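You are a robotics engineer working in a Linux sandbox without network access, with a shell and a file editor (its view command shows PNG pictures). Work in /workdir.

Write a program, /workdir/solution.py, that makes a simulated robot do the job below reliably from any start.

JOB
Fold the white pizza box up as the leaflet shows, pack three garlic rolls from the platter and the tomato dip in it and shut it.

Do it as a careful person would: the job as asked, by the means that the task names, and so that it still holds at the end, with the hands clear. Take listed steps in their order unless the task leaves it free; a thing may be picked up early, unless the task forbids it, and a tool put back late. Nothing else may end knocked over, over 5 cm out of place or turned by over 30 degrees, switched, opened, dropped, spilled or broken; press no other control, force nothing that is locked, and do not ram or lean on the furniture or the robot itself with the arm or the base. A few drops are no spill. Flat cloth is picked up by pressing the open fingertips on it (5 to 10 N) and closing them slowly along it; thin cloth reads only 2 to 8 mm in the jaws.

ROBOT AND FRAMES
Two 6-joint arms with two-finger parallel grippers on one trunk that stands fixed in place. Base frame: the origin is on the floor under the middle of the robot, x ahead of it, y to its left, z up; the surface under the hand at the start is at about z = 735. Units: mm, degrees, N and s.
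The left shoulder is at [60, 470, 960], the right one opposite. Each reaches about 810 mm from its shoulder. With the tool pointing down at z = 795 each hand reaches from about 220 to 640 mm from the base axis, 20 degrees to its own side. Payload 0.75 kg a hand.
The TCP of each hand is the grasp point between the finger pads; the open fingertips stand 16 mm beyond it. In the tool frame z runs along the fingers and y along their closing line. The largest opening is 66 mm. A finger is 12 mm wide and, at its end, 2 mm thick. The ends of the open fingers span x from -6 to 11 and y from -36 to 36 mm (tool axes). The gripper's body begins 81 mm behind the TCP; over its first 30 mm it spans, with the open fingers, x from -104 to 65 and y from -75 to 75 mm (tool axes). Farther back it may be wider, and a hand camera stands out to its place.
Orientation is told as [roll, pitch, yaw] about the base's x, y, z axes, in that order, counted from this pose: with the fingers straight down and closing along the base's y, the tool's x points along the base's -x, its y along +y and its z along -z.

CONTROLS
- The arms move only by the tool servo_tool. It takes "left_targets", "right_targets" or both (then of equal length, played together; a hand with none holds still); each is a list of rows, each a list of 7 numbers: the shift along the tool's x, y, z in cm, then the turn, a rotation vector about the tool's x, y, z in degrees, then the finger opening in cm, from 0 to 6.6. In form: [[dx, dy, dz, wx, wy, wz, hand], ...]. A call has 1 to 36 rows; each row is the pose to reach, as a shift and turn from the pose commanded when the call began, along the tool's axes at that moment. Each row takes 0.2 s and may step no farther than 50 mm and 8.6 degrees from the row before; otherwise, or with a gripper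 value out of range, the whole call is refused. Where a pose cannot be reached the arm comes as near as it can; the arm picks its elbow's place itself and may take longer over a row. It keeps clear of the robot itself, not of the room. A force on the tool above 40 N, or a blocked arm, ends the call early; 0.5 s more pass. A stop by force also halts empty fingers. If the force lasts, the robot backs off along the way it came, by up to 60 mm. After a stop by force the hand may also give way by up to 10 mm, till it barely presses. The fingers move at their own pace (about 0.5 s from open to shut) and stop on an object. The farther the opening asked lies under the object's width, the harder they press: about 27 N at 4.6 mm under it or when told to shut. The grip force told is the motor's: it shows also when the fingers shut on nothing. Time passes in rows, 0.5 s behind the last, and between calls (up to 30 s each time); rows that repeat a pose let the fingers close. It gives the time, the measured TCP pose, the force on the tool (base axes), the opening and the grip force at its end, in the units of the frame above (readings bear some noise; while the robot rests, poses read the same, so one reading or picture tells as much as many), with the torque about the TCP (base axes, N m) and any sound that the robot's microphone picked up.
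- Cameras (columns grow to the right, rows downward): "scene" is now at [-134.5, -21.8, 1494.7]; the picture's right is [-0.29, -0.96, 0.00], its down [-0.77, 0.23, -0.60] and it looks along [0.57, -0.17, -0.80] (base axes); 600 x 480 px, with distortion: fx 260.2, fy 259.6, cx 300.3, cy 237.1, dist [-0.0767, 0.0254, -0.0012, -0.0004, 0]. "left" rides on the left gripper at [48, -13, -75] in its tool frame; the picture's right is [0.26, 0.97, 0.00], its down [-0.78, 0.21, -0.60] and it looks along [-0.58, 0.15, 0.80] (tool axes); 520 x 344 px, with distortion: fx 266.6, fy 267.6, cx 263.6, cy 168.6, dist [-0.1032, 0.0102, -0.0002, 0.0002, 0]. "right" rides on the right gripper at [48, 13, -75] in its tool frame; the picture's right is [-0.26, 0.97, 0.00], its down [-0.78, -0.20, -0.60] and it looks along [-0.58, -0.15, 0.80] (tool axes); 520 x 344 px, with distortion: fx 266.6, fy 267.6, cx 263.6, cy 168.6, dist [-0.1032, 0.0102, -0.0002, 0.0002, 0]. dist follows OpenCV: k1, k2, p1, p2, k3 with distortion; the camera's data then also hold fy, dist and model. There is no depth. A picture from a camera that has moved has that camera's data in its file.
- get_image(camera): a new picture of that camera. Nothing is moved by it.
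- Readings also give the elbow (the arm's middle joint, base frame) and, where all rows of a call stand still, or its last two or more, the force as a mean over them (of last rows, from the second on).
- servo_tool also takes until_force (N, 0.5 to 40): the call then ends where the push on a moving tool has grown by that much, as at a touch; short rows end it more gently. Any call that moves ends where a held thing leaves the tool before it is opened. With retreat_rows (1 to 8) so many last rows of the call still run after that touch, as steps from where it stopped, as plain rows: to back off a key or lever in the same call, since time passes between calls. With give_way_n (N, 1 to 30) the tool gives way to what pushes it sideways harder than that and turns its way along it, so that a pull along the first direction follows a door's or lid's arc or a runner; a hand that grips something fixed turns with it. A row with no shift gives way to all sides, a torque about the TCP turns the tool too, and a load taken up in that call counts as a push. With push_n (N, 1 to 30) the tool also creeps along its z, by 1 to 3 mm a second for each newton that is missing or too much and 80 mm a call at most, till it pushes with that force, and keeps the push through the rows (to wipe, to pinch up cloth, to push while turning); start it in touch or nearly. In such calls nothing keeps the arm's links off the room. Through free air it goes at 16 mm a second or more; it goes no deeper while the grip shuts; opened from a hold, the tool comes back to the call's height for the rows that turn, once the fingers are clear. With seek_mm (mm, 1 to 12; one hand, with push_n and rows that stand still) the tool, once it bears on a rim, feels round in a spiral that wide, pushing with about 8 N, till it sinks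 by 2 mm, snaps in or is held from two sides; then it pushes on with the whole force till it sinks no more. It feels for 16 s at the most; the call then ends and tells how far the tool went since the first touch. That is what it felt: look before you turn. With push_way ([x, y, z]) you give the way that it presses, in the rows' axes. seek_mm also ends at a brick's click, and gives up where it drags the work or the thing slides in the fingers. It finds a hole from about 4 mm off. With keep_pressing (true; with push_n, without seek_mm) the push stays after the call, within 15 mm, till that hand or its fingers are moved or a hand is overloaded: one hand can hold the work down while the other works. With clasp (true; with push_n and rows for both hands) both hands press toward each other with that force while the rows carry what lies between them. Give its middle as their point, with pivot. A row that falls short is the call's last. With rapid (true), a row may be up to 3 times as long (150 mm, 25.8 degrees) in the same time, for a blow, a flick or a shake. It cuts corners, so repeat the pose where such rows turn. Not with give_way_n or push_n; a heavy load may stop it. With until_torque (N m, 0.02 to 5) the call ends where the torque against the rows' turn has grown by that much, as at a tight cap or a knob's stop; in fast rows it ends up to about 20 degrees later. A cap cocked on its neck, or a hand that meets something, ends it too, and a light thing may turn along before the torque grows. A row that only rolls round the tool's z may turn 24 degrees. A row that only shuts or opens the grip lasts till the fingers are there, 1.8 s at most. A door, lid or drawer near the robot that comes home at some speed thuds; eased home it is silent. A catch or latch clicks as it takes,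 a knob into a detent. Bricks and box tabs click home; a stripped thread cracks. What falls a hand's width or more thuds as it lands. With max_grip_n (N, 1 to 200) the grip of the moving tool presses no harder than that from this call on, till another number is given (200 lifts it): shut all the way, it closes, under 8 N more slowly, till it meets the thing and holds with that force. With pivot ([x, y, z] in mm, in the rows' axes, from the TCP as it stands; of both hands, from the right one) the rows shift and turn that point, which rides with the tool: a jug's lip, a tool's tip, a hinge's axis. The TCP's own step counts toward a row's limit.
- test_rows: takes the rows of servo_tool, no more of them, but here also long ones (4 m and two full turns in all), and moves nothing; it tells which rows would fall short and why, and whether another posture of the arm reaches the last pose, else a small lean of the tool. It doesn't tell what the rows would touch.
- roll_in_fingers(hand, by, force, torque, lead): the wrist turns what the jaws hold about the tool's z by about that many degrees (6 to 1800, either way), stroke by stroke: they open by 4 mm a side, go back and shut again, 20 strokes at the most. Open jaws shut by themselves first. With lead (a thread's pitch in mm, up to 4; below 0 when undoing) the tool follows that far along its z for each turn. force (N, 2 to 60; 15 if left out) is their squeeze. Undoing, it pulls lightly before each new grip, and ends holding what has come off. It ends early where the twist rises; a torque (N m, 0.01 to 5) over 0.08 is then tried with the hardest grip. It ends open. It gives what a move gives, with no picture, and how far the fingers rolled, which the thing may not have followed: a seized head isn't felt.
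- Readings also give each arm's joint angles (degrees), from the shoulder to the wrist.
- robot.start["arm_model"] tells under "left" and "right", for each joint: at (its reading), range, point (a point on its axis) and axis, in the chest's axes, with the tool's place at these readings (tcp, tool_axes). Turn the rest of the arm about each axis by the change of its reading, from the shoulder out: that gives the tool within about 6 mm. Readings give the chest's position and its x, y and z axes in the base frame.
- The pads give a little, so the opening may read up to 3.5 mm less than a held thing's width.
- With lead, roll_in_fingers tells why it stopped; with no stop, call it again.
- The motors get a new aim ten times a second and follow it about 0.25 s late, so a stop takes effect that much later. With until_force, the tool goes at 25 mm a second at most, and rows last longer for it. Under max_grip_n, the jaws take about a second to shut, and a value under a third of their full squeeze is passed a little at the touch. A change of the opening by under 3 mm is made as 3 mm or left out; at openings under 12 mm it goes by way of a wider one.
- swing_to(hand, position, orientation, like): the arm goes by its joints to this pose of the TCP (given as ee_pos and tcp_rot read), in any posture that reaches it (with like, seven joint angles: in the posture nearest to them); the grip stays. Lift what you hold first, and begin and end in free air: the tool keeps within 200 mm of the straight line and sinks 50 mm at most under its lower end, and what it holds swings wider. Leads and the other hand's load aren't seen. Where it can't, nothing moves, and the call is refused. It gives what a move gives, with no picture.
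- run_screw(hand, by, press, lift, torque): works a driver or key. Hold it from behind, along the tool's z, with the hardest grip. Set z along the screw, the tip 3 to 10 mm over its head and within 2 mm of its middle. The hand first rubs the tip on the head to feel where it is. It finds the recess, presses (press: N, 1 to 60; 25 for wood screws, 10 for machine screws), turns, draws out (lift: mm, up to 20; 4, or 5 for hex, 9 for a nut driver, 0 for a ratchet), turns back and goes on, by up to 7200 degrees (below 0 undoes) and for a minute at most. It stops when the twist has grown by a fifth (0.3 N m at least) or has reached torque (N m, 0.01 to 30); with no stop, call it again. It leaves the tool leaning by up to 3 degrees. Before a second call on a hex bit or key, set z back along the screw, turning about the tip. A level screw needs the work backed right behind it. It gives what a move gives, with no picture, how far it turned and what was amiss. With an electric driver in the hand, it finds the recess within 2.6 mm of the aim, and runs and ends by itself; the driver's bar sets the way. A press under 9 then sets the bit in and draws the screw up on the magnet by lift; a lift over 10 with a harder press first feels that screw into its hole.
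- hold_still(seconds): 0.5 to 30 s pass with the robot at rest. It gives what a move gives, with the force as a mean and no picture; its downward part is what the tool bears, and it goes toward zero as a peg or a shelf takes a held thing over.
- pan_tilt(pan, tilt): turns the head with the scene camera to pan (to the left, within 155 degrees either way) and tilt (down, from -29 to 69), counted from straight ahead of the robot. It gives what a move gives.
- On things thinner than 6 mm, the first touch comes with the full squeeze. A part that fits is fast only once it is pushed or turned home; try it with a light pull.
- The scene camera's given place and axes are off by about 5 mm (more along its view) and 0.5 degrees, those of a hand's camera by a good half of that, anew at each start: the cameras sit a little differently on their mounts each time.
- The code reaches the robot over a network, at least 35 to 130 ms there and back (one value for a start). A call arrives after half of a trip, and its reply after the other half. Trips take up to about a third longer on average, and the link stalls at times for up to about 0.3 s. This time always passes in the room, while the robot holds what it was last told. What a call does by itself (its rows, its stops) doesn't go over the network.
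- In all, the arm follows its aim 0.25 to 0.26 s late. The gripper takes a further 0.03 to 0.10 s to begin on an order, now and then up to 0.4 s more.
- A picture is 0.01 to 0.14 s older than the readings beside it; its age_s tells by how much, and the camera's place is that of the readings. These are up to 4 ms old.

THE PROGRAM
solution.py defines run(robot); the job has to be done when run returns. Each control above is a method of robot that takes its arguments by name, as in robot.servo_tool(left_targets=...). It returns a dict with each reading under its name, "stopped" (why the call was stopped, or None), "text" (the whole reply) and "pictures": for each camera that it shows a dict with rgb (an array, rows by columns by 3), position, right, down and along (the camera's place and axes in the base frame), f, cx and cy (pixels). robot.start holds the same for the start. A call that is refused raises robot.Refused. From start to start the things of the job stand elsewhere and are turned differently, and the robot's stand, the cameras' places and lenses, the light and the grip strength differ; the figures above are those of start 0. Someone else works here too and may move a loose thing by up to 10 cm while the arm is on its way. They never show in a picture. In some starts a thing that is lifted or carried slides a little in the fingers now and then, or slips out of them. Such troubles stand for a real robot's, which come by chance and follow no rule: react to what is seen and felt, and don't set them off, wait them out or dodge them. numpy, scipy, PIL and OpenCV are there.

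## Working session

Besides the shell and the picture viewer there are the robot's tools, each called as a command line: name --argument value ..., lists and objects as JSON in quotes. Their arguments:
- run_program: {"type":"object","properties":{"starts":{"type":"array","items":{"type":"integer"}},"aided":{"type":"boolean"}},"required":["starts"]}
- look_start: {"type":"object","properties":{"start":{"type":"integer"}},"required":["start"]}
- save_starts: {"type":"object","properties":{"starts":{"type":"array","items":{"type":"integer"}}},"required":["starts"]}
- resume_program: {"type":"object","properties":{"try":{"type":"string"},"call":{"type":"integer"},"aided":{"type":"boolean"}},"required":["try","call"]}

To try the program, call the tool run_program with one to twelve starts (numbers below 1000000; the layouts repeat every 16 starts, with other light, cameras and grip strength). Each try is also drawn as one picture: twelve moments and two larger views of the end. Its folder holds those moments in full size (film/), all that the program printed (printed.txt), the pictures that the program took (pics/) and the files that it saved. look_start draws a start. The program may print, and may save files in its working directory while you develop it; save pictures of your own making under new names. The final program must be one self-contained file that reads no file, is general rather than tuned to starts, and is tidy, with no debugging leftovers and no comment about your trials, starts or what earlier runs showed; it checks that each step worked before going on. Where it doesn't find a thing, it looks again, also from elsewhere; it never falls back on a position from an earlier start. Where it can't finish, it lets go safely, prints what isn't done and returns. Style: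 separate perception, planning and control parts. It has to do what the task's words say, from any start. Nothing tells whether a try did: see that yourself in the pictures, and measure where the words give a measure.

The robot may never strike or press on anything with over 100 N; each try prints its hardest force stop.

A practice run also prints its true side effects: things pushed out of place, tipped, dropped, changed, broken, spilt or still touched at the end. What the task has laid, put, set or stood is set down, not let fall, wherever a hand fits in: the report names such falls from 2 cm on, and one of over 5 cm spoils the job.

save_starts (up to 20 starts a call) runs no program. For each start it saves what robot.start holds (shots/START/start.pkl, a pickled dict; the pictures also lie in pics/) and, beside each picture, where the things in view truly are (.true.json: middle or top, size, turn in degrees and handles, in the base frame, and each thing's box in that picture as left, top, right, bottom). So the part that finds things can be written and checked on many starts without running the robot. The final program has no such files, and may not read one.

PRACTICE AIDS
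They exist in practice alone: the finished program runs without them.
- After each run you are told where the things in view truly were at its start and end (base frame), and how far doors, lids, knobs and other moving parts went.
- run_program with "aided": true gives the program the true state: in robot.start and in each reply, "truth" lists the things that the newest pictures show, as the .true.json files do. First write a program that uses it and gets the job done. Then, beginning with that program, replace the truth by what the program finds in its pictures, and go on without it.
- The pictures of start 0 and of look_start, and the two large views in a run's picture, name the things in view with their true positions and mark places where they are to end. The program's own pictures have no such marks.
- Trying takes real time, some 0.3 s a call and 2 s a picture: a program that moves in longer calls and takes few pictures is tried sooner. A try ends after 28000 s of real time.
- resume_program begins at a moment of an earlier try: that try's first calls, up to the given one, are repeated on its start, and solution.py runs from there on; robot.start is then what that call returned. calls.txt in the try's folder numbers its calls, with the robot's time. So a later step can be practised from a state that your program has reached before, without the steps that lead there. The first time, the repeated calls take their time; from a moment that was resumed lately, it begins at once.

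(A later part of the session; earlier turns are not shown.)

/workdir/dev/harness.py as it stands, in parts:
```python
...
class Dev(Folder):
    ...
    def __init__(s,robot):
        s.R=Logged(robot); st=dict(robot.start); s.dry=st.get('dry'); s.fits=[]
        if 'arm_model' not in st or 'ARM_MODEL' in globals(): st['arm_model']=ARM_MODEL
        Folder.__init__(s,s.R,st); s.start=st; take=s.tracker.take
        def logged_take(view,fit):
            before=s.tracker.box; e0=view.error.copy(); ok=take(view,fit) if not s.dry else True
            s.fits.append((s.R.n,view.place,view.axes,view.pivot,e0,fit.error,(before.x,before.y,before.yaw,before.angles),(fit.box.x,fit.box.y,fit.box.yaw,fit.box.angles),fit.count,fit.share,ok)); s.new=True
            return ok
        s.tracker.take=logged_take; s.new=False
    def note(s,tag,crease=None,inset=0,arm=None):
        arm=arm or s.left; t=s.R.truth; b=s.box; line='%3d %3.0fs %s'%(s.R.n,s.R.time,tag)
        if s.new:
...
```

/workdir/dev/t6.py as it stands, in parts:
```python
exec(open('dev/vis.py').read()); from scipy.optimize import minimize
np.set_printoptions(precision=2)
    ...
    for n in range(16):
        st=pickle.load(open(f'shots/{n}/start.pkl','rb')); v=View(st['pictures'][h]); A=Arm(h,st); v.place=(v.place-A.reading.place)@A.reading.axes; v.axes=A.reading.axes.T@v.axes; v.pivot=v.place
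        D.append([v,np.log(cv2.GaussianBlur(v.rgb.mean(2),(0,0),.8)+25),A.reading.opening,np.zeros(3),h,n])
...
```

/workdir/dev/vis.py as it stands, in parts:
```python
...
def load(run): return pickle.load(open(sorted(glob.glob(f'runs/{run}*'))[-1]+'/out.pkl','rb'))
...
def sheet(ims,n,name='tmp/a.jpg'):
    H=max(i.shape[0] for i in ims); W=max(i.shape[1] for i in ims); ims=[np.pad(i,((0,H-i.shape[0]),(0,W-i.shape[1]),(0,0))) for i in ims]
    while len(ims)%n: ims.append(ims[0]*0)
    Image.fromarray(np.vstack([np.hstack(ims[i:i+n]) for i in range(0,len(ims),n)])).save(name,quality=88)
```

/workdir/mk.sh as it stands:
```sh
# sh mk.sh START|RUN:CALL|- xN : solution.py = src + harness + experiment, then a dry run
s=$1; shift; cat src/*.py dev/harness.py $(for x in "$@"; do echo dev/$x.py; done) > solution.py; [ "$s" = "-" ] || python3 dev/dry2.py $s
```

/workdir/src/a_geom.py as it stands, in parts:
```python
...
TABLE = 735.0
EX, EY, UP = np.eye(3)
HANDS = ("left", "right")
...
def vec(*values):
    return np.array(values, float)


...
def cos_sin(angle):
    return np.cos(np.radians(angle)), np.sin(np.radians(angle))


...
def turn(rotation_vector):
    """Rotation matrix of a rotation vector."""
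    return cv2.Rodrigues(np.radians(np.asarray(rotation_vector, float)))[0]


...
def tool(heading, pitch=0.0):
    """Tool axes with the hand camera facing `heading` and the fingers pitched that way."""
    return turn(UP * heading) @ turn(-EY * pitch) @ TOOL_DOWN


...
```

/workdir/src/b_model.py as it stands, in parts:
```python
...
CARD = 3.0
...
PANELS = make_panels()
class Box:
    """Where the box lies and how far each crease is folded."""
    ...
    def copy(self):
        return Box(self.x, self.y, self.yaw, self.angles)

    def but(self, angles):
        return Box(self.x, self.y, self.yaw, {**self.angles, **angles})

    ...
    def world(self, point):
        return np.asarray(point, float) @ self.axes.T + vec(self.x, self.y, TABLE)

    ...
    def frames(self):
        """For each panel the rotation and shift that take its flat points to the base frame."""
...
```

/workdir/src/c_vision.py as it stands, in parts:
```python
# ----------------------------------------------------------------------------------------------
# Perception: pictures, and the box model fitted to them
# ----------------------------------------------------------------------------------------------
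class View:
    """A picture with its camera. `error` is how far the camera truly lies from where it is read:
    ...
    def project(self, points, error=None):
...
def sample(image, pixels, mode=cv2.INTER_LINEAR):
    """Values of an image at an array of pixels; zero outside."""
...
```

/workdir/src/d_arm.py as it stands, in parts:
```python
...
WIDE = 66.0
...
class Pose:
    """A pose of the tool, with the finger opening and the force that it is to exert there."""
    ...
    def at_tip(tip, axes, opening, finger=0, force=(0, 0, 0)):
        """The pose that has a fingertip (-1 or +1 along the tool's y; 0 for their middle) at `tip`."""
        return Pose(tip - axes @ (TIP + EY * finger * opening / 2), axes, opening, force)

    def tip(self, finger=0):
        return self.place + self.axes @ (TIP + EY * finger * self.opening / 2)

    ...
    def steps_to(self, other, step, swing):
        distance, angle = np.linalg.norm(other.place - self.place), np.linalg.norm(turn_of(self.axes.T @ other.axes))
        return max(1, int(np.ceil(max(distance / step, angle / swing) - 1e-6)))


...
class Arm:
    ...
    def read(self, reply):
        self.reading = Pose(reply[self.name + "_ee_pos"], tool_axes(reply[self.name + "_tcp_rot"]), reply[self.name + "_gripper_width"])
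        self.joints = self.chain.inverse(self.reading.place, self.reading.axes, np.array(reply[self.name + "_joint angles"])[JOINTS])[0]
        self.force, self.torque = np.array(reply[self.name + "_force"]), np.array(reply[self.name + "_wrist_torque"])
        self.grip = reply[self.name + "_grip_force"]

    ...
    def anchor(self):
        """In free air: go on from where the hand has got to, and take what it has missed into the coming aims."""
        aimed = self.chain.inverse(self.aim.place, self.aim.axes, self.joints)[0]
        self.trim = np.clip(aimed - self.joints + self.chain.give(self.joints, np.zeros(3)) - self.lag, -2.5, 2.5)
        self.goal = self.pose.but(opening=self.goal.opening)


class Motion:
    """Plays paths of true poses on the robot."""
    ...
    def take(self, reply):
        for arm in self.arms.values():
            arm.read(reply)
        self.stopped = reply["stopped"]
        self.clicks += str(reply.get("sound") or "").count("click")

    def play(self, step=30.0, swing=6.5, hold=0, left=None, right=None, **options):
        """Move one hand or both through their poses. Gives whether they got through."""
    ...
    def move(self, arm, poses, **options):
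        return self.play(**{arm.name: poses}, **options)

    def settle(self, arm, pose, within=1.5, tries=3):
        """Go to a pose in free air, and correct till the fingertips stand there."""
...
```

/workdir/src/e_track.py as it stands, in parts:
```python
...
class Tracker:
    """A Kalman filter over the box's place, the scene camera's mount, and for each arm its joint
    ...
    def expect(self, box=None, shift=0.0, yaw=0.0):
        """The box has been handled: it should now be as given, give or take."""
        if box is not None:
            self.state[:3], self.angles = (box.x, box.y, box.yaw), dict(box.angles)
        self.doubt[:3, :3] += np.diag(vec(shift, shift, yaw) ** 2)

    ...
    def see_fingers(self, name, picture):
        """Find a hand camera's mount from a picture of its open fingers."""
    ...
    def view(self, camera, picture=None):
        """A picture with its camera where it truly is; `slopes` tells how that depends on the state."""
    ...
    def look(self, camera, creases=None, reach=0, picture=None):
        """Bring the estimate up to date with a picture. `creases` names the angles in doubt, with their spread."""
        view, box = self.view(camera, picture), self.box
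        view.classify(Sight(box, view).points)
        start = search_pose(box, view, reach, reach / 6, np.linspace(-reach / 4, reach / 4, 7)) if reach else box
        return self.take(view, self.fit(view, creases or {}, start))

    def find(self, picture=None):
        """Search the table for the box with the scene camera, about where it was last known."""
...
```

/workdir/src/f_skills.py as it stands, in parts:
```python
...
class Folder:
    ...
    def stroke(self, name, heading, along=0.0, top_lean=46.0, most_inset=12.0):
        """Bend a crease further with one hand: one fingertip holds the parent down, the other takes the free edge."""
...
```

run_program --starts '[2]' --aided true

```text
start 2: the program ran to its end; ended at 194 s after 114 calls; force stops 1, the hardest at 40 N; side effects: none; picture: runs/023_start2/film.png
truly, at the start (base frame, mm): white pizza box middle [396.0, 226.0, 736.0], turned -153.0 degrees; garlic roll middle [433.0, -252.0, 760.0], turned -168.0 degrees; white pizza box inside top [396.0, 225.0, 738.0], turned -153.0 degrees; garlic roll middle [362.0, -215.0, 760.0], turned 152.0 degrees; garlic roll middle [503.0, -290.0, 760.0], turned -128.0 degrees; tomato dip middle [574.0, -328.0, 760.0], turned -118.0 degrees; white pizza box right back ear middle [349.0, 81.0, 736.0], turned to 0.0 degrees (shut 90.0, open 0.0); platter middle [468.0, -271.0, 741.0], turned -118.0 degrees; white pizza box right lid wing middle [407.0, -9.0, 736.0], turned to 0.0 degrees (shut 90.0, open 0.0); white pizza box right side middle [299.0, 177.0, 736.0], turned to -0.0 degrees (shut 90.0, open 0.0); white pizza box back wall middle [445.0, 130.0, 736.0], turned to -0.0 degrees (shut 90.0, open 0.0); white pizza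 box lid middle [492.0, 38.0, 736.0], turned to 0.0 degrees (shut 90.0, open 0.0); white pizza box right front ear middle [250.0, 272.0, 736.0], turned to -0.0 degrees (shut 90.0, open 0.0); white pizza box lid flap middle [537.0, -49.0, 736.0], turned to 0.0 degrees (shut 90.0, open 0.0); white pizza box left back ear middle [541.0, 180.0, 736.0], turned to 0.0 degrees (shut 90.0, open 0.0); white pizza box left lid wing middle [581.0, 80.0, 736.0], turned to 0.0 degrees (shut 90.0, open 0.0)
truly, at the end (base frame, mm): white pizza box middle [394.0, 192.0, 737.0], turned -153.0 degrees; garlic roll middle [433.0, -252.0, 760.0], turned -168.0 degrees; white pizza box inside top [394.0, 191.0, 738.0], turned -153.0 degrees; garlic roll middle [362.0, -215.0, 760.0], turned 152.0 degrees; garlic roll middle [503.0, -290.0, 760.0], turned -128.0 degrees; tomato dip middle [574.0, -328.0, 760.0], turned -118.0 degrees; white pizza box right side middle [312.0, 151.0, 761.0], turned to 68.7 degrees (shut 90.0, open 0.0); white pizza box right back ear middle [362.0, 55.0, 761.0], turned to 0.1 degrees (shut 90.0, open 0.0); white pizza box right front ear middle [264.0, 246.0, 761.0], turned to 0.1 degrees (shut 90.0, open 0.0); white pizza box back wall middle [443.0, 96.0, 737.0], turned to -0.0 degrees (shut 90.0, open 0.0); white pizza box front wall middle [344.0, 288.0, 737.0], turned to 0.3 degrees (shut 90.0, open 0.0); white pizza box wall top middle [331.0, 315.0, 737.0], turned to -0.1 degrees (shut 90.0, open 0.0); white pizza box inner wall middle [317.0, 341.0, 737.0], turned to -0.1 degrees (shut 90.0, open 0.0); white pizza box right lid wing middle [405.0, -43.0, 737.0], turned to 0.7 degrees (shut 90.0, open 0.0); white pizza box left side middle [487.0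, 240.0, 749.0], turned to 26.9 degrees (shut 90.0, open 0.0); white pizza box left back ear middle [536.0, 144.0, 748.0], turned to -0.3 degrees (shut 90.0, open 0.0)
truly, parts that move: white pizza box right back ear turns from 90 (shut) to 0 (open) degrees: 0 at the start, 0 to 0.1 on the way, 0.1 at the end; white pizza box right lid wing turns from 90 (shut) to 0 (open) degrees: 0 at the start, 0 to 0.7 on the way, 0.7 at the end; white pizza box right side turns from 90 (shut) to 0 (open) degrees: -0 at the start, -0 to 129.9 on the way, 68.7 at the end; white pizza box back wall turns from 90 (shut) to 0 (open) degrees: -0 at the start, -0 to 0.1 on the way, -0 at the end; white pizza box lid turns from 90 (shut) to 0 (open) degrees: 0 at the start, 0 to 0 on the way, 0 at the end; white pizza box right front ear turns from 90 (shut) to 0 (open) degrees: -0 at the start, -0 to 0.1 on the way, 0.1 at the end; white pizza box lid flap turns from 90 (shut) to 0 (open) degrees: 0 at the start, 0 to 0 on the way, 0 at the end; white pizza box left back ear turns from 90 (shut) to 0 (open) degrees: 0 at the start, -0.3 to 0 on the way, -0.3 at the end
[ 0.1  0.8 -0. ] g 65/0 | (364,171,28) Sf=28
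 81 130s touch tip [-76  -2   3] F [-1 -7 12] T [ 0.  -0.5  0.1] g 59/9 | (361,171,28) Sf=28
 82 131s squeeze tip [-80  -2   3] F [-4 -3 11] T [-0.2 -0.2 -0.1] g 56/9 | (363,174,27) Sf=28 Sn=2
 83 134s lean 10 tip [-82  -1   3] F [-4  4 27] T [ 0.1 -0.8 -0.1] g 54/16 | (364,175,27) Sf=28 Sn=13
 84 135s lean 17 tip [-81  -1   3] F [-5  5 27] T [ 0.1 -0.7  0.1] g 54/15 | (364,175,27) Sf=28 Sn=20
 85 137s lean 23 tip [-81  -1   3] F [-5  7 29] T [ 0.1 -0.7 -0.1] g 53/14 | (364,175,27) Sf=28 Sn=26
 86 138s lean 29 tip [-81  -2   4] F [-5  7 29] T [ 0.1 -0.6 -0. ] g 52/12 | (364,175,27) Sf=28 Sn=32
   STOP 87 ['stroke:939', 'fold_flat:959', 'run:1031'] stopped in row 4 (left hand): the force on the tool passed its limit at 40 N (the rea
 87 140s lean 35 tip [-85  -2   5] F [ 1 -1  0] T [0.  0.1 0. ] g 51/0 | (365,175,27) Sf=28 Sn=12
 89 143s set fit 135 0.87 est (373,170,27) Sf=30 Sn=13 | (371,175,27) Sf=28 Sn=12
 92 148s down tip [-73  -5   3] F [-1 -3 28] T [ 0.2 -0.9  0. ] g 65/0 | (371,175,27) Sf=28 Sn=12
 93 150s squeeze tip [-74  -5   3] F [-4 -2 28] T [ 0.4 -0.7  0.2] g 61/12 | (371,175,27) Sf=28 Sn=12
 94 152s lean 20 tip [-73  -5   4] F [-3  2 25] T [ 0.3 -0.6  0.1] g 59/12 | (371,175,27) Sf=28 Sn=36
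 95 154s lean 40 tip [-83  -5   4] F [-5  4 22] T [-0.1 -0.3 -0.1] g 49/13 | (374,177,27) Sf=28 Sn=52
 97 158s set fit 124 0.86 est (379,173,26) Sf=30 Sn=26 | (378,179,26) Sf=28 Sn=24
100 163s down tip [-70  -4   3] F [-1 -4 28] T [ 0.2 -0.9 -0.1] g 66/0 | (378,179,26) Sf=28 Sn=24
101 165s squeeze tip [-69  -5   3] F [-3 -6 22] T [ 0.3 -0.5  0.2] g 60/11 | (377,179,26) Sf=28 Sn=24
102 167s lean 20 tip [-71  -5   3] F [-4  0 22] T [ 0.1 -0.4  0.1] g 54/9 | (377,179,26) Sf=28 Sn=50
103 169s lean 40 tip [-78  -5   4] F [-5  2 23] T [-0.  -0.2  0. ] g 46/8 | (379,180,26) Sf=28 Sn=69
104 171s lean 55 tip [-81  -5   5] F [-6  6 26] T [ 0.  -0.1 -0. ] g 44/12 | (381,181,26) Sf=28 Sn=82
106 175s set fit 111 0.84 est (385,179,27) Sf=30 Sn=43 | (386,186,27) Sf=28 Sn=40
109 180s down tip [-71  -5   3] F [ 1 -4 25] T [ 0.2 -0.7  0. ] g 63/0 | (386,186,27) Sf=28 Sn=40
110 183s shut tip [-73  -5   3] F [-7  0 23] T [ 0.  -0.3  0. ] g 16/1 | (384,186,27) Sf=28 Sn=79
111 188s over tip [-80  -6   4] F [-5  4 23] T [ 0.1 -0.3 -0. ] g 2/22 | (388,188,26) Sf=28 Sn=130
113 192s set fit 100 0.66 est (391,184,28) Sf=30 Sn=74 FIX Sn | (394,192,27) Sf=27 Sn=69
[-0.8  0.3 -0.3  3.6  0.3  1.1  2.7  0.9  0.9 -2.1  0.3  6.7  0.1  0.  -0. ]
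```

```bash
cd /workdir; head -48 runs/023_start2/printed.txt | cut -c1-150
```

```text
  0   0s scene fit 337 0.94 est (405,224,27)  | (396,226,27) 
  2   4s survey fit 196 0.83 est (399,224,27)  | (396,226,27) 
  4   6s survey fit 122 0.87 est (397,222,27)  | (396,226,27) 
  6  11s pressed tip [-1 -3  3] F [-2  4 20] T [-0.1  0.7 -0.2] g 66/0 | (396,226,27) 
  7  13s dragged tip [-1 -8  3] F [ 1  7 12] T [-0.1  0.   0.1] g 66/0 | (402,188,23) 
  9  15s after drag fit 148 0.92 est (403,181,23)  | (401,187,23) 
 11  17s hover far side fit 108 0.88 est (404,181,23)  | (401,187,23) 
 14  21s down tip [76 -7  2] F [ 3 -2 26] T [ 0.   0.9 -0.1] g 66/0 | (401,187,23) 
 15  23s touch tip [76 -7  2] F [ 2 -2 29] T [ 0.   0.6 -0. ] g 62/6 | (401,187,23) 
 16  25s squeeze tip [77 -6  3] F [ 6 -4 19] T [-0.1  0.6  0.1] g 57/12 | (399,187,23) 
 17  27s lean 10 tip [76 -7  3] F [ 7 -6 19] T [-0.1  0.6 -0. ] g 56/14 | (399,187,23) Sf=11
 18  28s lean 17 tip [77 -7  3] F [ 8 -6 19] T [0.  0.6 0.2] g 56/13 | (398,187,23) Sf=19
 19  30s lean 23 tip [78 -8  3] F [ 4 -3 19] T [0.  0.3 0.1] g 44/0 | (398,187,24) Sf=4
 21  33s set fit 111 0.90 est (398,179,24) Sf=4 | (396,186,24) Sf=4
 24  38s down tip [73 -6  2] F [ 5 -4 30] T [ 0.1  0.5 -0.2] g 66/0 | (396,186,24) Sf=4
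 25  39s squeeze tip [75 -6  2] F [ 8 -5 18] T [-0.1  0.2  0. ] g 58/12 | (394,186,24) Sf=4
 26  42s lean 20 tip [77 -5  3] F [ 7 -6 19] T [0.  0.5 0.2] g 55/11 | (391,185,24) Sf=28
 27  44s lean 40 tip [82 -6  4] F [ 7 -4 24] T [-0.2  0.4  0.1] g 49/13 | (390,185,25) Sf=46
 28  46s lean 55 tip [80 -6  4] F [ 3  1 29] T [0.1 0.3 0.2] g 49/12 | (390,185,25) Sf=61
 30  50s set fit 98 0.88 est (392,178,25) Sf=27 | (389,184,25) Sf=27
 33  54s down tip [68 -6  3] F [ 1 -3 27] T [-0.1  0.8  0.1] g 66/0 | (389,184,25) Sf=27
 34  56s squeeze tip [68 -5  2] F [ 7 -5 17] T [-0.   0.4  0.1] g 57/10 | (388,184,25) Sf=27
 35  58s lean 20 tip [78 -5  3] F [ 8 -4 16] T [0.  0.2 0.1] g 46/7 | (382,182,26) Sf=50
 37  61s set fit 101 0.92 est (381,174,26) Sf=30 | (377,180,26) Sf=28
 40  66s down tip [ 73 -10   2] F [ 2 -1 24] T [-0.1  0.9 -0.1] g 65/0 | (377,180,26) Sf=28
 41  68s squeeze tip [ 73 -10   2] F [ 2  1 27] T [-0.   0.6  0. ] g 53/10 | (377,180,26) Sf=28
 42  70s lean 20 tip [81 -9  3] F [ 6 -5 16] T [0.  0.3 0.1] g 42/7 | (372,178,27) Sf=51
 44  73s set fit 94 0.88 est (372,169,27) Sf=29 | (369,175,27) Sf=28
 47  78s down tip [70 -6  2] F [ 4 -4 28] T [-0.1  0.9  0.1] g 65/0 | (369,175,27) Sf=28
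 48  79s squeeze tip [69 -6  2] F [ 7 -7 18] T [-0.   0.5  0.1] g 56/12 | (369,175,27) Sf=28
 49  82s lean 20 tip [79 -5  3] F [ 5 -3 16] T [-0.1  0.3  0. ] g 44/5 | (361,173,27) Sf=51
 51  85s set fit 102 0.94 est (360,165,27) Sf=30 | (357,170,27) Sf=28
 54  89s down tip [70 -4  2] F [ 0  0 24] T [-0.1  0.8 -0. ] g 65/0 | (357,170,27) Sf=28
 55  91s squeeze tip [73 -4  2] F [ 5 -4 16] T [-0.   0.4  0.1] g 52/8 | (353,170,28) Sf=30
 56  93s lean 20 tip [81 -4  3] F [ 5 -5 16] T [0.1 0.3 0. ] g 42/12 | (349,169,28) Sf=52
 58  96s set fit 98 0.90 est (348,160,29) Sf=30 | (344,166,29) Sf=28
 61 101s hover near side fit 102 0.84 est (347,160,28) Sf=30 | (344,166,29) Sf=28
   SHORT 64 ['stroke:905', 'fold_flat:959', 'run:1031'] left  n: row 1 (row 1: the arm would meet the robot's body; short by 5.0 mm and 0.0 degrees
 64 104s down tip [-72  -6  17] F [ 1 -1  0] T [ 0.   0.  -0.1] g 66/0 | (344,166,29) Sf=28
   SHORT 65 ['stroke:916', 'fold_flat:959', 'run:1031'] left  n: row 1 (row 1: the arm would meet the robot's body; short by 27.0 mm and 4.0 degree
 65 105s touch tip [-78  -6  16] F [ 0 -1  1] T [-0.  0.  0.] g 55/0 | (344,166,29) Sf=28
 66 107s squeeze tip [-76   9   5] F [ 0 -2  1] T [ 0. -0. -0.] g 40/0 | (344,166,29) Sf=28
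 67 109s lean 10 tip [-78  10   3] F [-1  3  7] T [-0.  -0.1 -0. ] g 26/0 | (344,166,29) Sf=28
 69 112s set fit 133 0.85 est (351,160,28) Sf=30 | (350,166,28) Sf=28
   SHORT 72 ['stroke:905', 'fold_flat:959', 'run:1031'] left  n: row 3 (row 3: the arm would meet the robot's body; short by 7.0 mm and 0.0 degrees
 72 116s down tip [-75  -6   7] F [-1  2  1] T [ 0.  0. -0.] g 66/0 | (350,166,28) Sf=28
   SHORT 73 ['stroke:916', 'fold_flat:959', 'run:1031'] left  n: row 1 (row 1: the arm would meet the robot's body; short by 30.0 mm and 4.0 degree
 73 117s touch tip [-83  -7   7] F [ 0 -1  0] T [0. 0. 0.] g 51/0 | (350,166,28) Sf=28
```

```bash
cd /workdir
stat -c '%w %y %n' runs/022_start4 runs/022_start12 runs/022_start4/printed.txt runs/022_start12/printed.txt runs/023_start2 runs/023_start2/pics/000_scene.png runs/023_start2/film.png runs/022_start4/pics/000_scene.png runs/022_start12/pics/000_scene.png | cut -c12-20,48-56,72-
cat > dev/t7.py <<'EOF'
exec(open('dev/vis.py').read())
ims=[]; s=.42
for n in range(16):
    st=pickle.load(open(f'shots/{n}/start.pkl','rb')); v=View(st['pictures']['scene']); X,Y=np.meshgrid(np.arange(850,100,-1/s),np.arange(600,-560,-1/s),indexing='ij')
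    im=sample(v.rgb,v.project(np.stack([X,Y,X*0+735],-1))); im=(255*(im/255)**.7).astype(np.uint8)
    for b,c in((Box(395,165,5),(255,0,0)),(Box(375,300,0),(0,120,255))):
        for k,p in PANELS.items():
            if c[0]==0 and (k in('front','top','inner') or 'side' in k or 'ear' in k): continue
            w=b.world(np.c_[p.outline,np.zeros(len(p.outline))]); cv2.polylines(im,[np.c_[(600-w[:,1])*s,(850-w[:,0])*s].astype(np.int32)],True,c)
    cv2.putText(im,str(n),(3,14),0,.5,(255,255,0)); ims.append(im)
sheet(ims,4)
EOF
python3 dev/t7.py
```

```text
17:23:21.17:25:06. runs/022_start4
17:23:21.17:24:58. runs/022_start12
17:23:21.17:24:58. runs/022_start4/printed.txt
17:23:21.17:24:50. runs/022_start12/printed.txt
17:37:01.17:42:06. runs/023_start2
17:37:02.00:00:00. runs/023_start2/pics/000_scene.png
17:42:06.00:00:00. runs/023_start2/film.png
17:23:21.00:00:00. runs/022_start4/pics/000_scene.png
17:23:21.00:00:00. runs/022_start12/pics/000_scene.png
```

View /workdir/tmp/a.jpg

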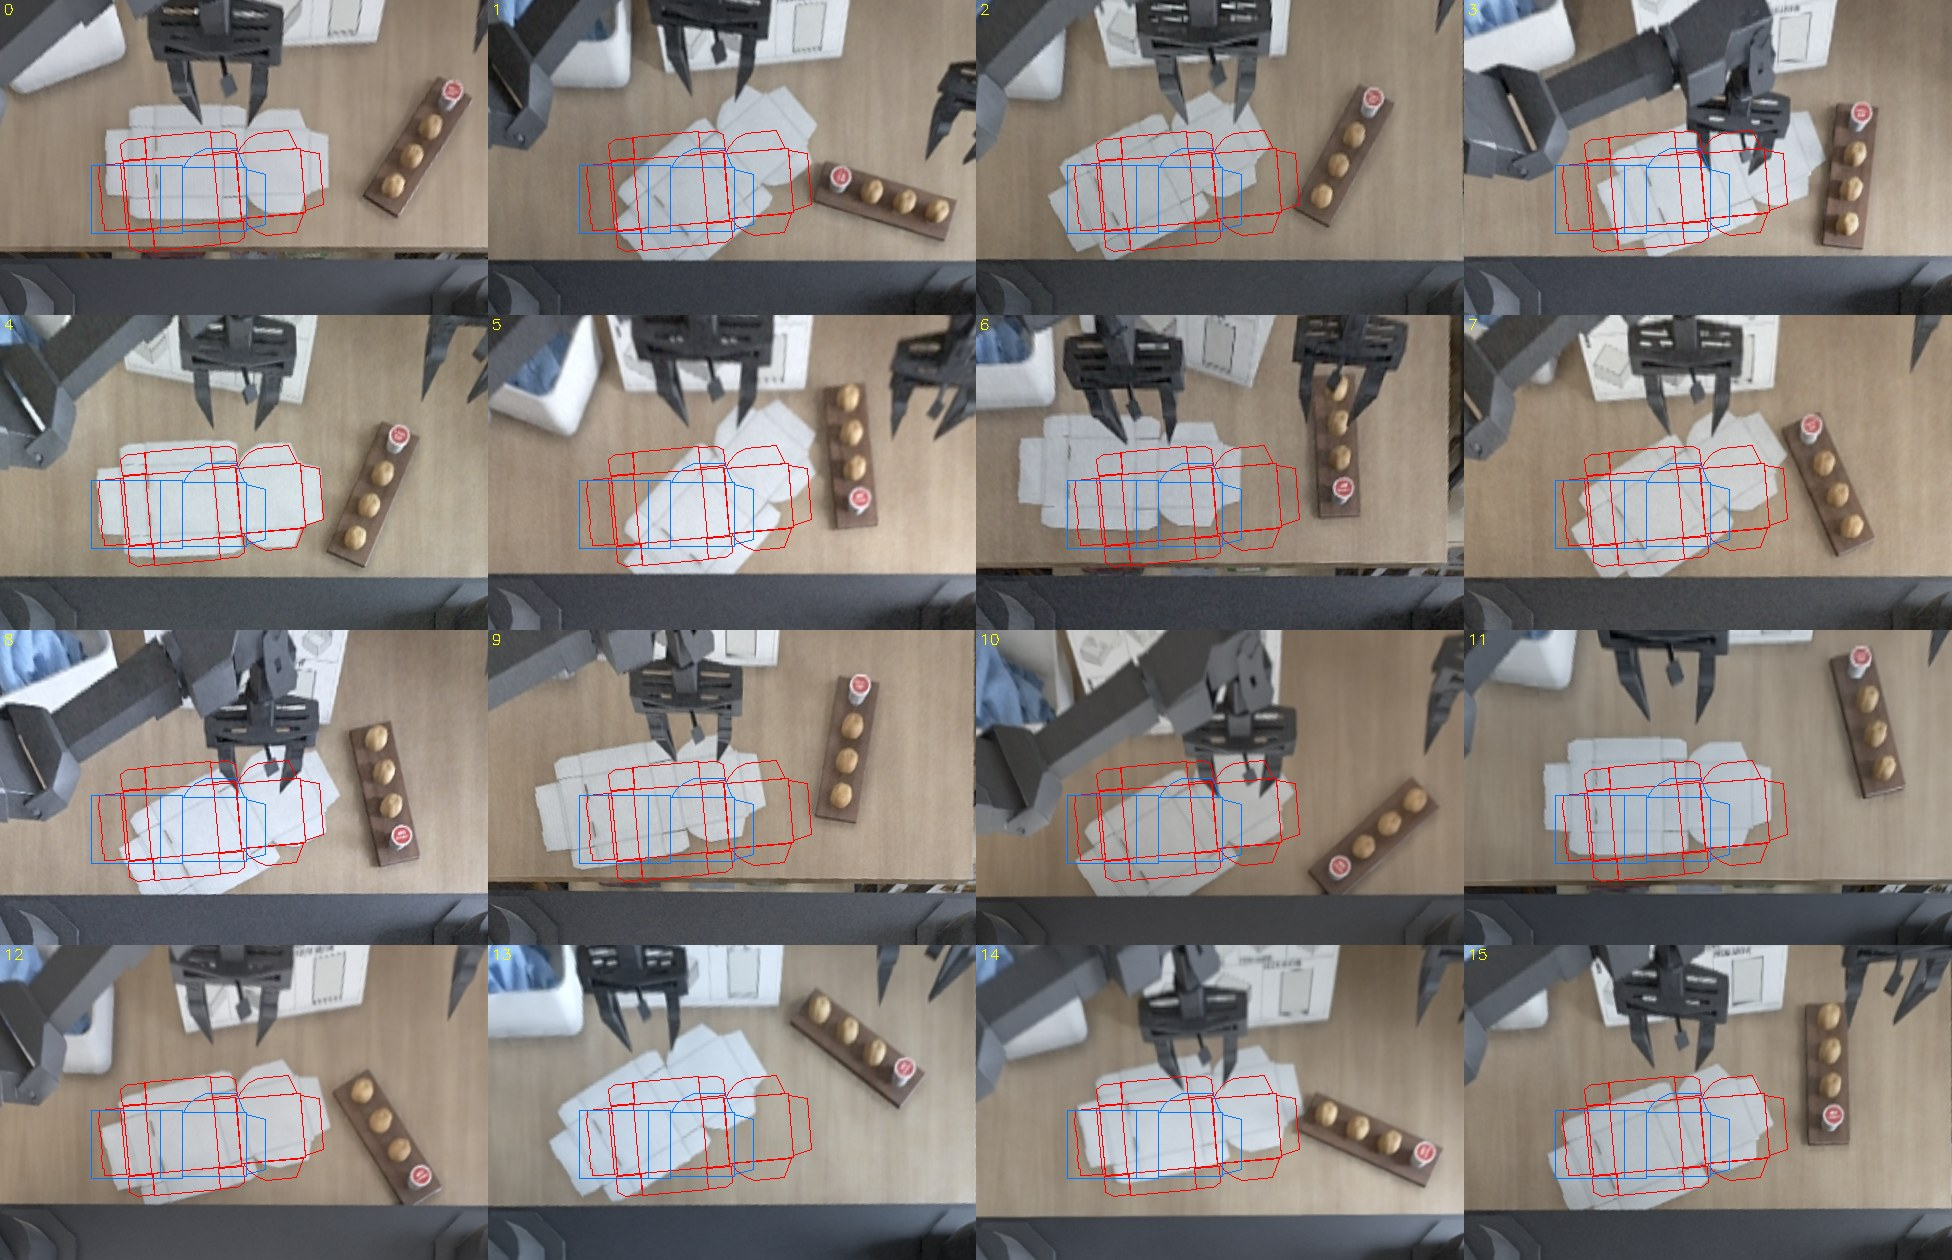

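```bash
cd /workdir
cat > src/f_skills.py <<'EOF'


# ----------------------------------------------------------------------------------------------
# Planning: poses about the box
# ----------------------------------------------------------------------------------------------

BENCH = (400.0, 175.0, 7.0)
PARKED = {"left": Pose.at_tip(vec(320, 380, TABLE + 200), tool(-25), WIDE), "right": Pose.at_tip(vec(320, -300, TABLE + 220), tool(30), WIDE)}


class Failed(Exception):
    """A step could not be done."""


def set_after(angle):
    """The angle that a crease keeps after it has been bent this far."""
    return max(0.0, 0.63 * (angle - 18))


def watching(point, heading, height=150.0, pitch=-15.0):
    """A pose from which the hand camera has `point` in the middle of its picture."""
    axes = tool(heading, pitch)
    along = axes @ vec(-0.62, 0, 0.79)
    camera = point + along * (height + 90) / along[2]
    return Pose(camera - axes @ vec(48, 0, -75), axes, WIDE)


class Crease:
    """A crease whose parent lies flat on the table, and the poses of a hand that works on it. The inner
    fingertip stands on the parent, `inset` short of the crease; the hand leans inward about it."""

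    def __init__(self, box, name, heading, along=0.0):
        panel = PANELS[name]
        self.length = 52.0 if name == "inner" else panel.length
        self.out, self.axis = box.axes @ panel.out, box.axes @ panel.axis
        self.point = box.world(panel.hinge + UP * CARD / 2) + self.axis * along
        self.upright = tool(box.yaw + heading)
        self.inner = -int(np.sign(self.upright[:, 1] @ self.out))

    def pose(self, inset, lean, opening, height=0.0, force=(0, 0, 0)):
        return Pose.at_tip(self.point - self.out * inset + UP * height, turn(self.axis * lean) @ self.upright, opening, self.inner, force)

    def stand_at(self, tip, inset):
        """Go on from where the inner fingertip has come down."""
        self.point = tip + self.out * inset


def on_lid(box, height=0.0, force=(0, 0, 0), y=-215.0):
    """The right hand with its fingertips on the flat lid."""
    return Pose.at_tip(box.world((0, y, CARD + 3 + height)), tool(62 + box.yaw / 3, 36), 40, 0, force)


def panel_point(box, name, x, y, face=0.0):
    """Where a point of the flat blank has got to; `face` is +1 on the inner side of the card, -1 on the outer."""
    rotation, shift = box.frames()[name]
    return rotation @ vec(x, y, CARD / 2 * (1 + face)) + shift


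# ----------------------------------------------------------------------------------------------
# Control: the folds
# ----------------------------------------------------------------------------------------------

class Folder:
    def __init__(self, robot, start):
        self.motion = Motion(robot, start)
        self.left, self.right = (self.motion.arms[name] for name in HANDS)
        self.tracker = Tracker(robot, self.motion.arms)
        self.play, self.move, self.settle = self.motion.play, self.motion.move, self.motion.settle

    @property
    def box(self):
        return self.tracker.box

    def note(self, *words, **more):
        pass

    def rise(self, arm, height, opening=None):
        self.move(arm, [arm.goal.but(UP * height, opening, (0, 0, 0))], step=20)

    def inspect(self, arm, pose, creases=None, reach=0):
        self.move(arm, [pose], hold=1)
        seen = self.tracker.look(arm.name, creases, reach)
        self.note("inspect")
        return seen

    def survey(self, start):
        """Find the blank, and learn each arm's errors from two views of it."""
        for name in HANDS:
            self.tracker.see_fingers(name, start["pictures"][name])
        self.tracker.expect(Box(405, 195, 22))
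        if not self.tracker.find(start["pictures"]["scene"]):
            raise Failed("the blank was not found")
        self.note("scene")
        for heading, height in ((-50, 190), (-5, 130)):
            self.inspect(self.left, watching(self.box.world((0, 70, 0)), self.box.yaw / 2 + heading, height), reach=24)
        self.move(self.left, [PARKED["left"]])
        for heading, height in ((20, 170), (65, 110)):
            self.inspect(self.right, watching(self.box.world((0, -220, 0)), heading, height, 5), reach=24)

    def place(self, x, y, yaw):
        """Slide the flat-lidded box over the table, one hand pressed on its floor and one on its lid."""
        for _ in range(3):
            box = self.box
            if np.hypot(box.x - x, box.y - y) < 12 and abs(box.yaw - yaw) < 4:
                return
            goal = Box(x, y, yaw, box.angles)

            def poses(at, height=0.0, press=0.0, pull=0.0):
                floor = Pose.at_tip(at.world((0, 30, CARD + height)), tool(at.yaw / 2 - 40, 8), 40)
                hands = {"left": floor, "right": on_lid(at, height)}
                ways = {"left": goal.world((0, 30, 0)) - box.world((0, 30, 0)), "right": on_lid(goal).place - on_lid(box).place}
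                return {name: hands[name].but(force=pull * ways[name] / max(np.linalg.norm(ways[name]), 10) - UP * press) for name in HANDS}

            def together(*stages, **options):
                return self.play(**{name: [stage[name] for stage in stages] for name in HANDS}, **options)

            together(poses(box, 100), poses(box, 20))
            self.left.anchor(), self.right.anchor()
            together(poses(box), poses(box, 0, 16), step=10, hold=1)
            self.note("pressed"), self.note("pressed", arm=self.right)
            count = max(a.steps_to(b, 7, 2.5) for a, b in zip(poses(box).values(), poses(goal).values()))
            between = [Box(*(vec(box.x, box.y, box.yaw) * (1 - t) + vec(x, y, yaw) * t)) for t in np.linspace(0, 1, count + 1)]
            together(*(poses(at, 0, 16, 5) for at in between), hold=1)
            self.note("dragged"), self.note("dragged", arm=self.right)
            together(poses(goal), poses(goal, 100))
            self.tracker.expect(goal, 15, 6)
            self.play(left=[watching(goal.world((0, 40, 0)), yaw - 40)], right=[PARKED["right"]], hold=1)
            self.tracker.look("left", reach=36)
            self.note("after drag")

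    def stroke(self, name, heading, along=0.0, goal=90.0):
        """Bend a crease further with one hand: one fingertip holds the parent down, the other takes the free edge."""
        arm, angle = self.left, self.box.angles[name]
        crease = Crease(self.box, name, heading, along)
        reach = crease.length * cos_sin(angle)[0] + CARD / 2 * cos_sin(angle)[1]
        flatten = angle > 58
        inset = 3.5 if name == "inner" else min(WIDE - reach - 5, 42 if flatten else 12)
        wide = min(WIDE, reach + inset + 9)
        level = -np.degrees(CARD / wide) if angle < 12 else 0.0
        low = crease.length * cos_sin(angle)[1] + 12
        self.move(arm, [crease.pose(inset, level, wide, low + 4)], step=15)
        self.settle(arm, crease.pose(inset, level, wide, low), 2.0, 1)
        arm.anchor()
        press = -UP * 25
        self.move(arm, [crease.pose(inset, level, wide, 10), crease.pose(inset, level, wide), crease.pose(inset, level, wide, 0, press / 2),
                        crease.pose(inset, level, wide, 0, press)], step=8, hold=1)
        self.note("down", crease, inset)
        crease.stand_at(arm.pose.tip(crease.inner), inset)

        def hold(lean, opening, asked=None, pull=3.0, share=1.0):
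            force = share * press - crease.out * pull
            return crease.pose(inset, lean, opening, 0, force).but(opening=opening if asked is None else max(asked, 0))

        def lift(leans, swing):
            for lean in leans:
                chord = arm.reading.opening
                went = self.move(arm, [hold(lean, chord, chord - 14)], swing=swing)
                self.note("lean %d" % lean, crease, inset)
                if not went or arm.grip < 3:
                    break
            return lean

        def close(lean, opening, pull=3.0):
            steps = [*np.arange(arm.reading.opening - 5, opening + 2, -5), opening]
            self.move(arm, [hold(lean, g, pull=pull) for g in steps], hold=2, max_grip_n=22)
            self.note("close", crease, inset)
            return arm.reading.opening < opening + 10

        chord = reach + inset
        if angle < 3:
            self.move(arm, [hold(level, chord, chord - 14, 0)], hold=4, max_grip_n=7)
            chord = arm.reading.opening
            self.move(arm, [hold(level + 2, chord, chord - 14)], swing=1, hold=1, max_grip_n=15)
            self.note("squeeze", crease, inset)
            lean = lift((14, 21, 28), 1.5)
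            reached = lean + 2
        elif flatten:
            lean = 30
            self.move(arm, [hold(lean, wide, pull=0)], swing=4)
            self.note("lean", crease, inset)
            close(lean, 36)
            close(lean, 17, 7)
            reached = 155
        else:
            self.move(arm, [hold(level, chord, chord - 14, 0)], hold=4, max_grip_n=13)
            self.note("squeeze", crease, inset)
            lean = lift((18,), 3) if angle < 36 else 0
            if angle > 20 and goal > 45 and close(lean, inset + 4):
                self.move(arm, [hold(a, inset * cos_sin(a)[0] + CARD, 0) for a in np.arange(lean + 3, 48, 4)], swing=4.5, hold=1)
                self.note("over", crease, inset)
                lean, reached = 46, 130
            else:
                lean = lift((36, min(54, goal / 0.63 + 18 - angle)), 3)
                reached = angle + lean + 3
        opening = arm.reading.opening
        self.move(arm, [hold(lean, g, pull=0, share=0.4) for g in np.linspace(opening, WIDE, 5)]
                  + [hold(0, WIDE, pull=0, share=0.3), crease.pose(inset, 0, WIDE, 25), crease.pose(inset, 0, WIDE, 70)], step=20)
        self.tracker.expect(self.box.but({name: max(angle, set_after(reached))}), 6, 2)
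        self.tracker.look("left", {name: 12})
        self.note("set")

    def fold_flat(self, name, heading, goal, along=0.0):
        crease = Crease(self.box, name, heading, along)
        self.move(self.left, [crease.pose(6, 0, WIDE, 110), crease.pose(6, 0, WIDE, 60)], hold=1)
        self.tracker.look("left")
        self.note("hover " + name)
        for _ in range(6):
            if self.box.angles[name] >= goal - 6:
                break
            self.stroke(name, heading, along, goal)
        self.rise(self.left, 40)

    def press_down(self, arm, pose, force):
        """Hold the work down at `pose`, coming from above."""
        self.move(arm, [pose.but(UP * 90), pose.but(UP * 20)])
        arm.anchor()
        self.move(arm, [pose, pose.but(force=-UP * force / 2)], step=10, hold=1)
        self.move(arm, [arm.pose.but(opening=pose.opening, force=-UP * force)])
        self.note("hold", arm=arm)

    def sweep_ear(self, name):
        """Push an ear round with the shut fingers, well past square so that it springs back to it."""
        arm, box = self.left, self.box
        panel, side = PANELS[name], PANELS[name].parent
        axes = tool(box.yaw - 15) if panel.out[1] > 0 else turn(-box.axes[:, 0] * 8) @ tool(box.yaw)

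        def stick(angle, gap=0.0, height=0.0):
            bent = box.but({name: angle})
            normal = bent.frames()[name][0][:, 2]
            point = panel_point(bent, name, np.sign(panel.hinge[0]) * 119, panel.hinge[1] + 37 * panel.out[1], -1) - normal * (10 + gap)
            return Pose.at_tip(vec(*point[:2], TABLE + 28 + height), axes, 0, 0, normal * (1, 1, 0) * (gap == 0) * angle / 35)

        start = box.angles[name]
        self.move(arm, [stick(start, 14, 75), stick(start, 14, 45)])
        arm.anchor()
        self.move(arm, [stick(start, 14)], step=15)
        for a, b in ((start, 90), (90, 140), (140, 170)):
            self.move(arm, [stick(angle) for angle in np.arange(a, b + 1, 10.0)])
            self.note("ear %d" % b)
        self.move(arm, [stick(angle) for angle in (150, 125, 100)] + [stick(80, 6), stick(80, 6, 60), stick(80, 6, 80).but(opening=WIDE)])
        self.tracker.expect(box.but({name: 85}), 4, 2)
        self.inspect(arm, watching(box.world((panel.hinge[0] * 0.4, panel.hinge[1] * 0.5, 0)), box.yaw, 150, -25), {name: 12, side: 4})

    def fold_ears(self):
        self.press_down(self.right, on_lid(self.box), 26)
        for name in ("near front ear", "far front ear", "far back ear", "near back ear"):
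            self.sweep_ear(name)
        self.rise(self.right, 90)
EOF
cat > dev/x2.py <<'EOF'
@guarded
def run(D):
    D.survey(D.start); D.place(*BENCH)
    D.fold_flat('near side',-90,86); D.fold_flat('far side',-90,86); D.fold_flat('inner',0,32)
    D.note('MARK'); D.fold_ears(); print(D.tracker.state[9:24],D.tracker.state[24:])
EOF
python3 - <<'EOF'
s=open('dev/harness.py').read()
s=s.replace("""            before=s.tracker.box; e0=view.error.copy(); ok=take(view,fit) if not s.dry else True
""","""            before=s.tracker.box; e0=view.error.copy(); ok=take(view,fit) if not s.dry else True
""")
s=s.replace("""        s.tracker.take=logged_take; s.new=False
""","""        s.tracker.take=logged_take; s.new=False
        if s.dry: s.tracker.look=lambda *a,**k: True
""")
open('dev/harness.py','w').write(s)
EOF
sh mk.sh 5 x2 2>&1 | tail -30
```

```text
  !! 15 [('fold_flat', 1014), ('stroke', 975)] {'left platform': 14}
  !! 27 [('stroke', 997), ('lift', 961)] {'left table': -20}
  !! 28 [('fold_flat', 1014), ('stroke', 1000)] {'left table': -14}
  !! 35 [('fold_flat', 1014), ('stroke', 993)] {'left table': -4}
  !! 36 [('fold_flat', 1014), ('stroke', 1000)] {'left table': 1}
  !! 53 [('stroke', 979), ('lift', 961)] {'left table': 15}
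  !! 60 [('stroke', 997), ('lift', 961)] {'left table': -2}
  !! 61 [('stroke', 997), ('lift', 961)] {'left table': -42}
  !! 62 [('fold_flat', 1014), ('stroke', 1000)] {'left table': -32}
  !! 69 [('fold_flat', 1014), ('stroke', 993)] {'left table': -26}
  !! 70 [('fold_flat', 1014), ('stroke', 1000)] {'left table': -17}
  !! 75 [('stroke', 985), ('close', 969)] {'left table': 11}
  !! 76 [('stroke', 986), ('close', 969)] {'left table': 5}
  !! 95 [('stroke', 997), ('lift', 961)] {'left table': -18}
  !! 96 [('fold_flat', 1014), ('stroke', 1000)] {'left table': -14}
  !! 100 [('fold_ears', 1049), ('press_down', 1022)] {'right table': -6}
dry ok 129 calls
```

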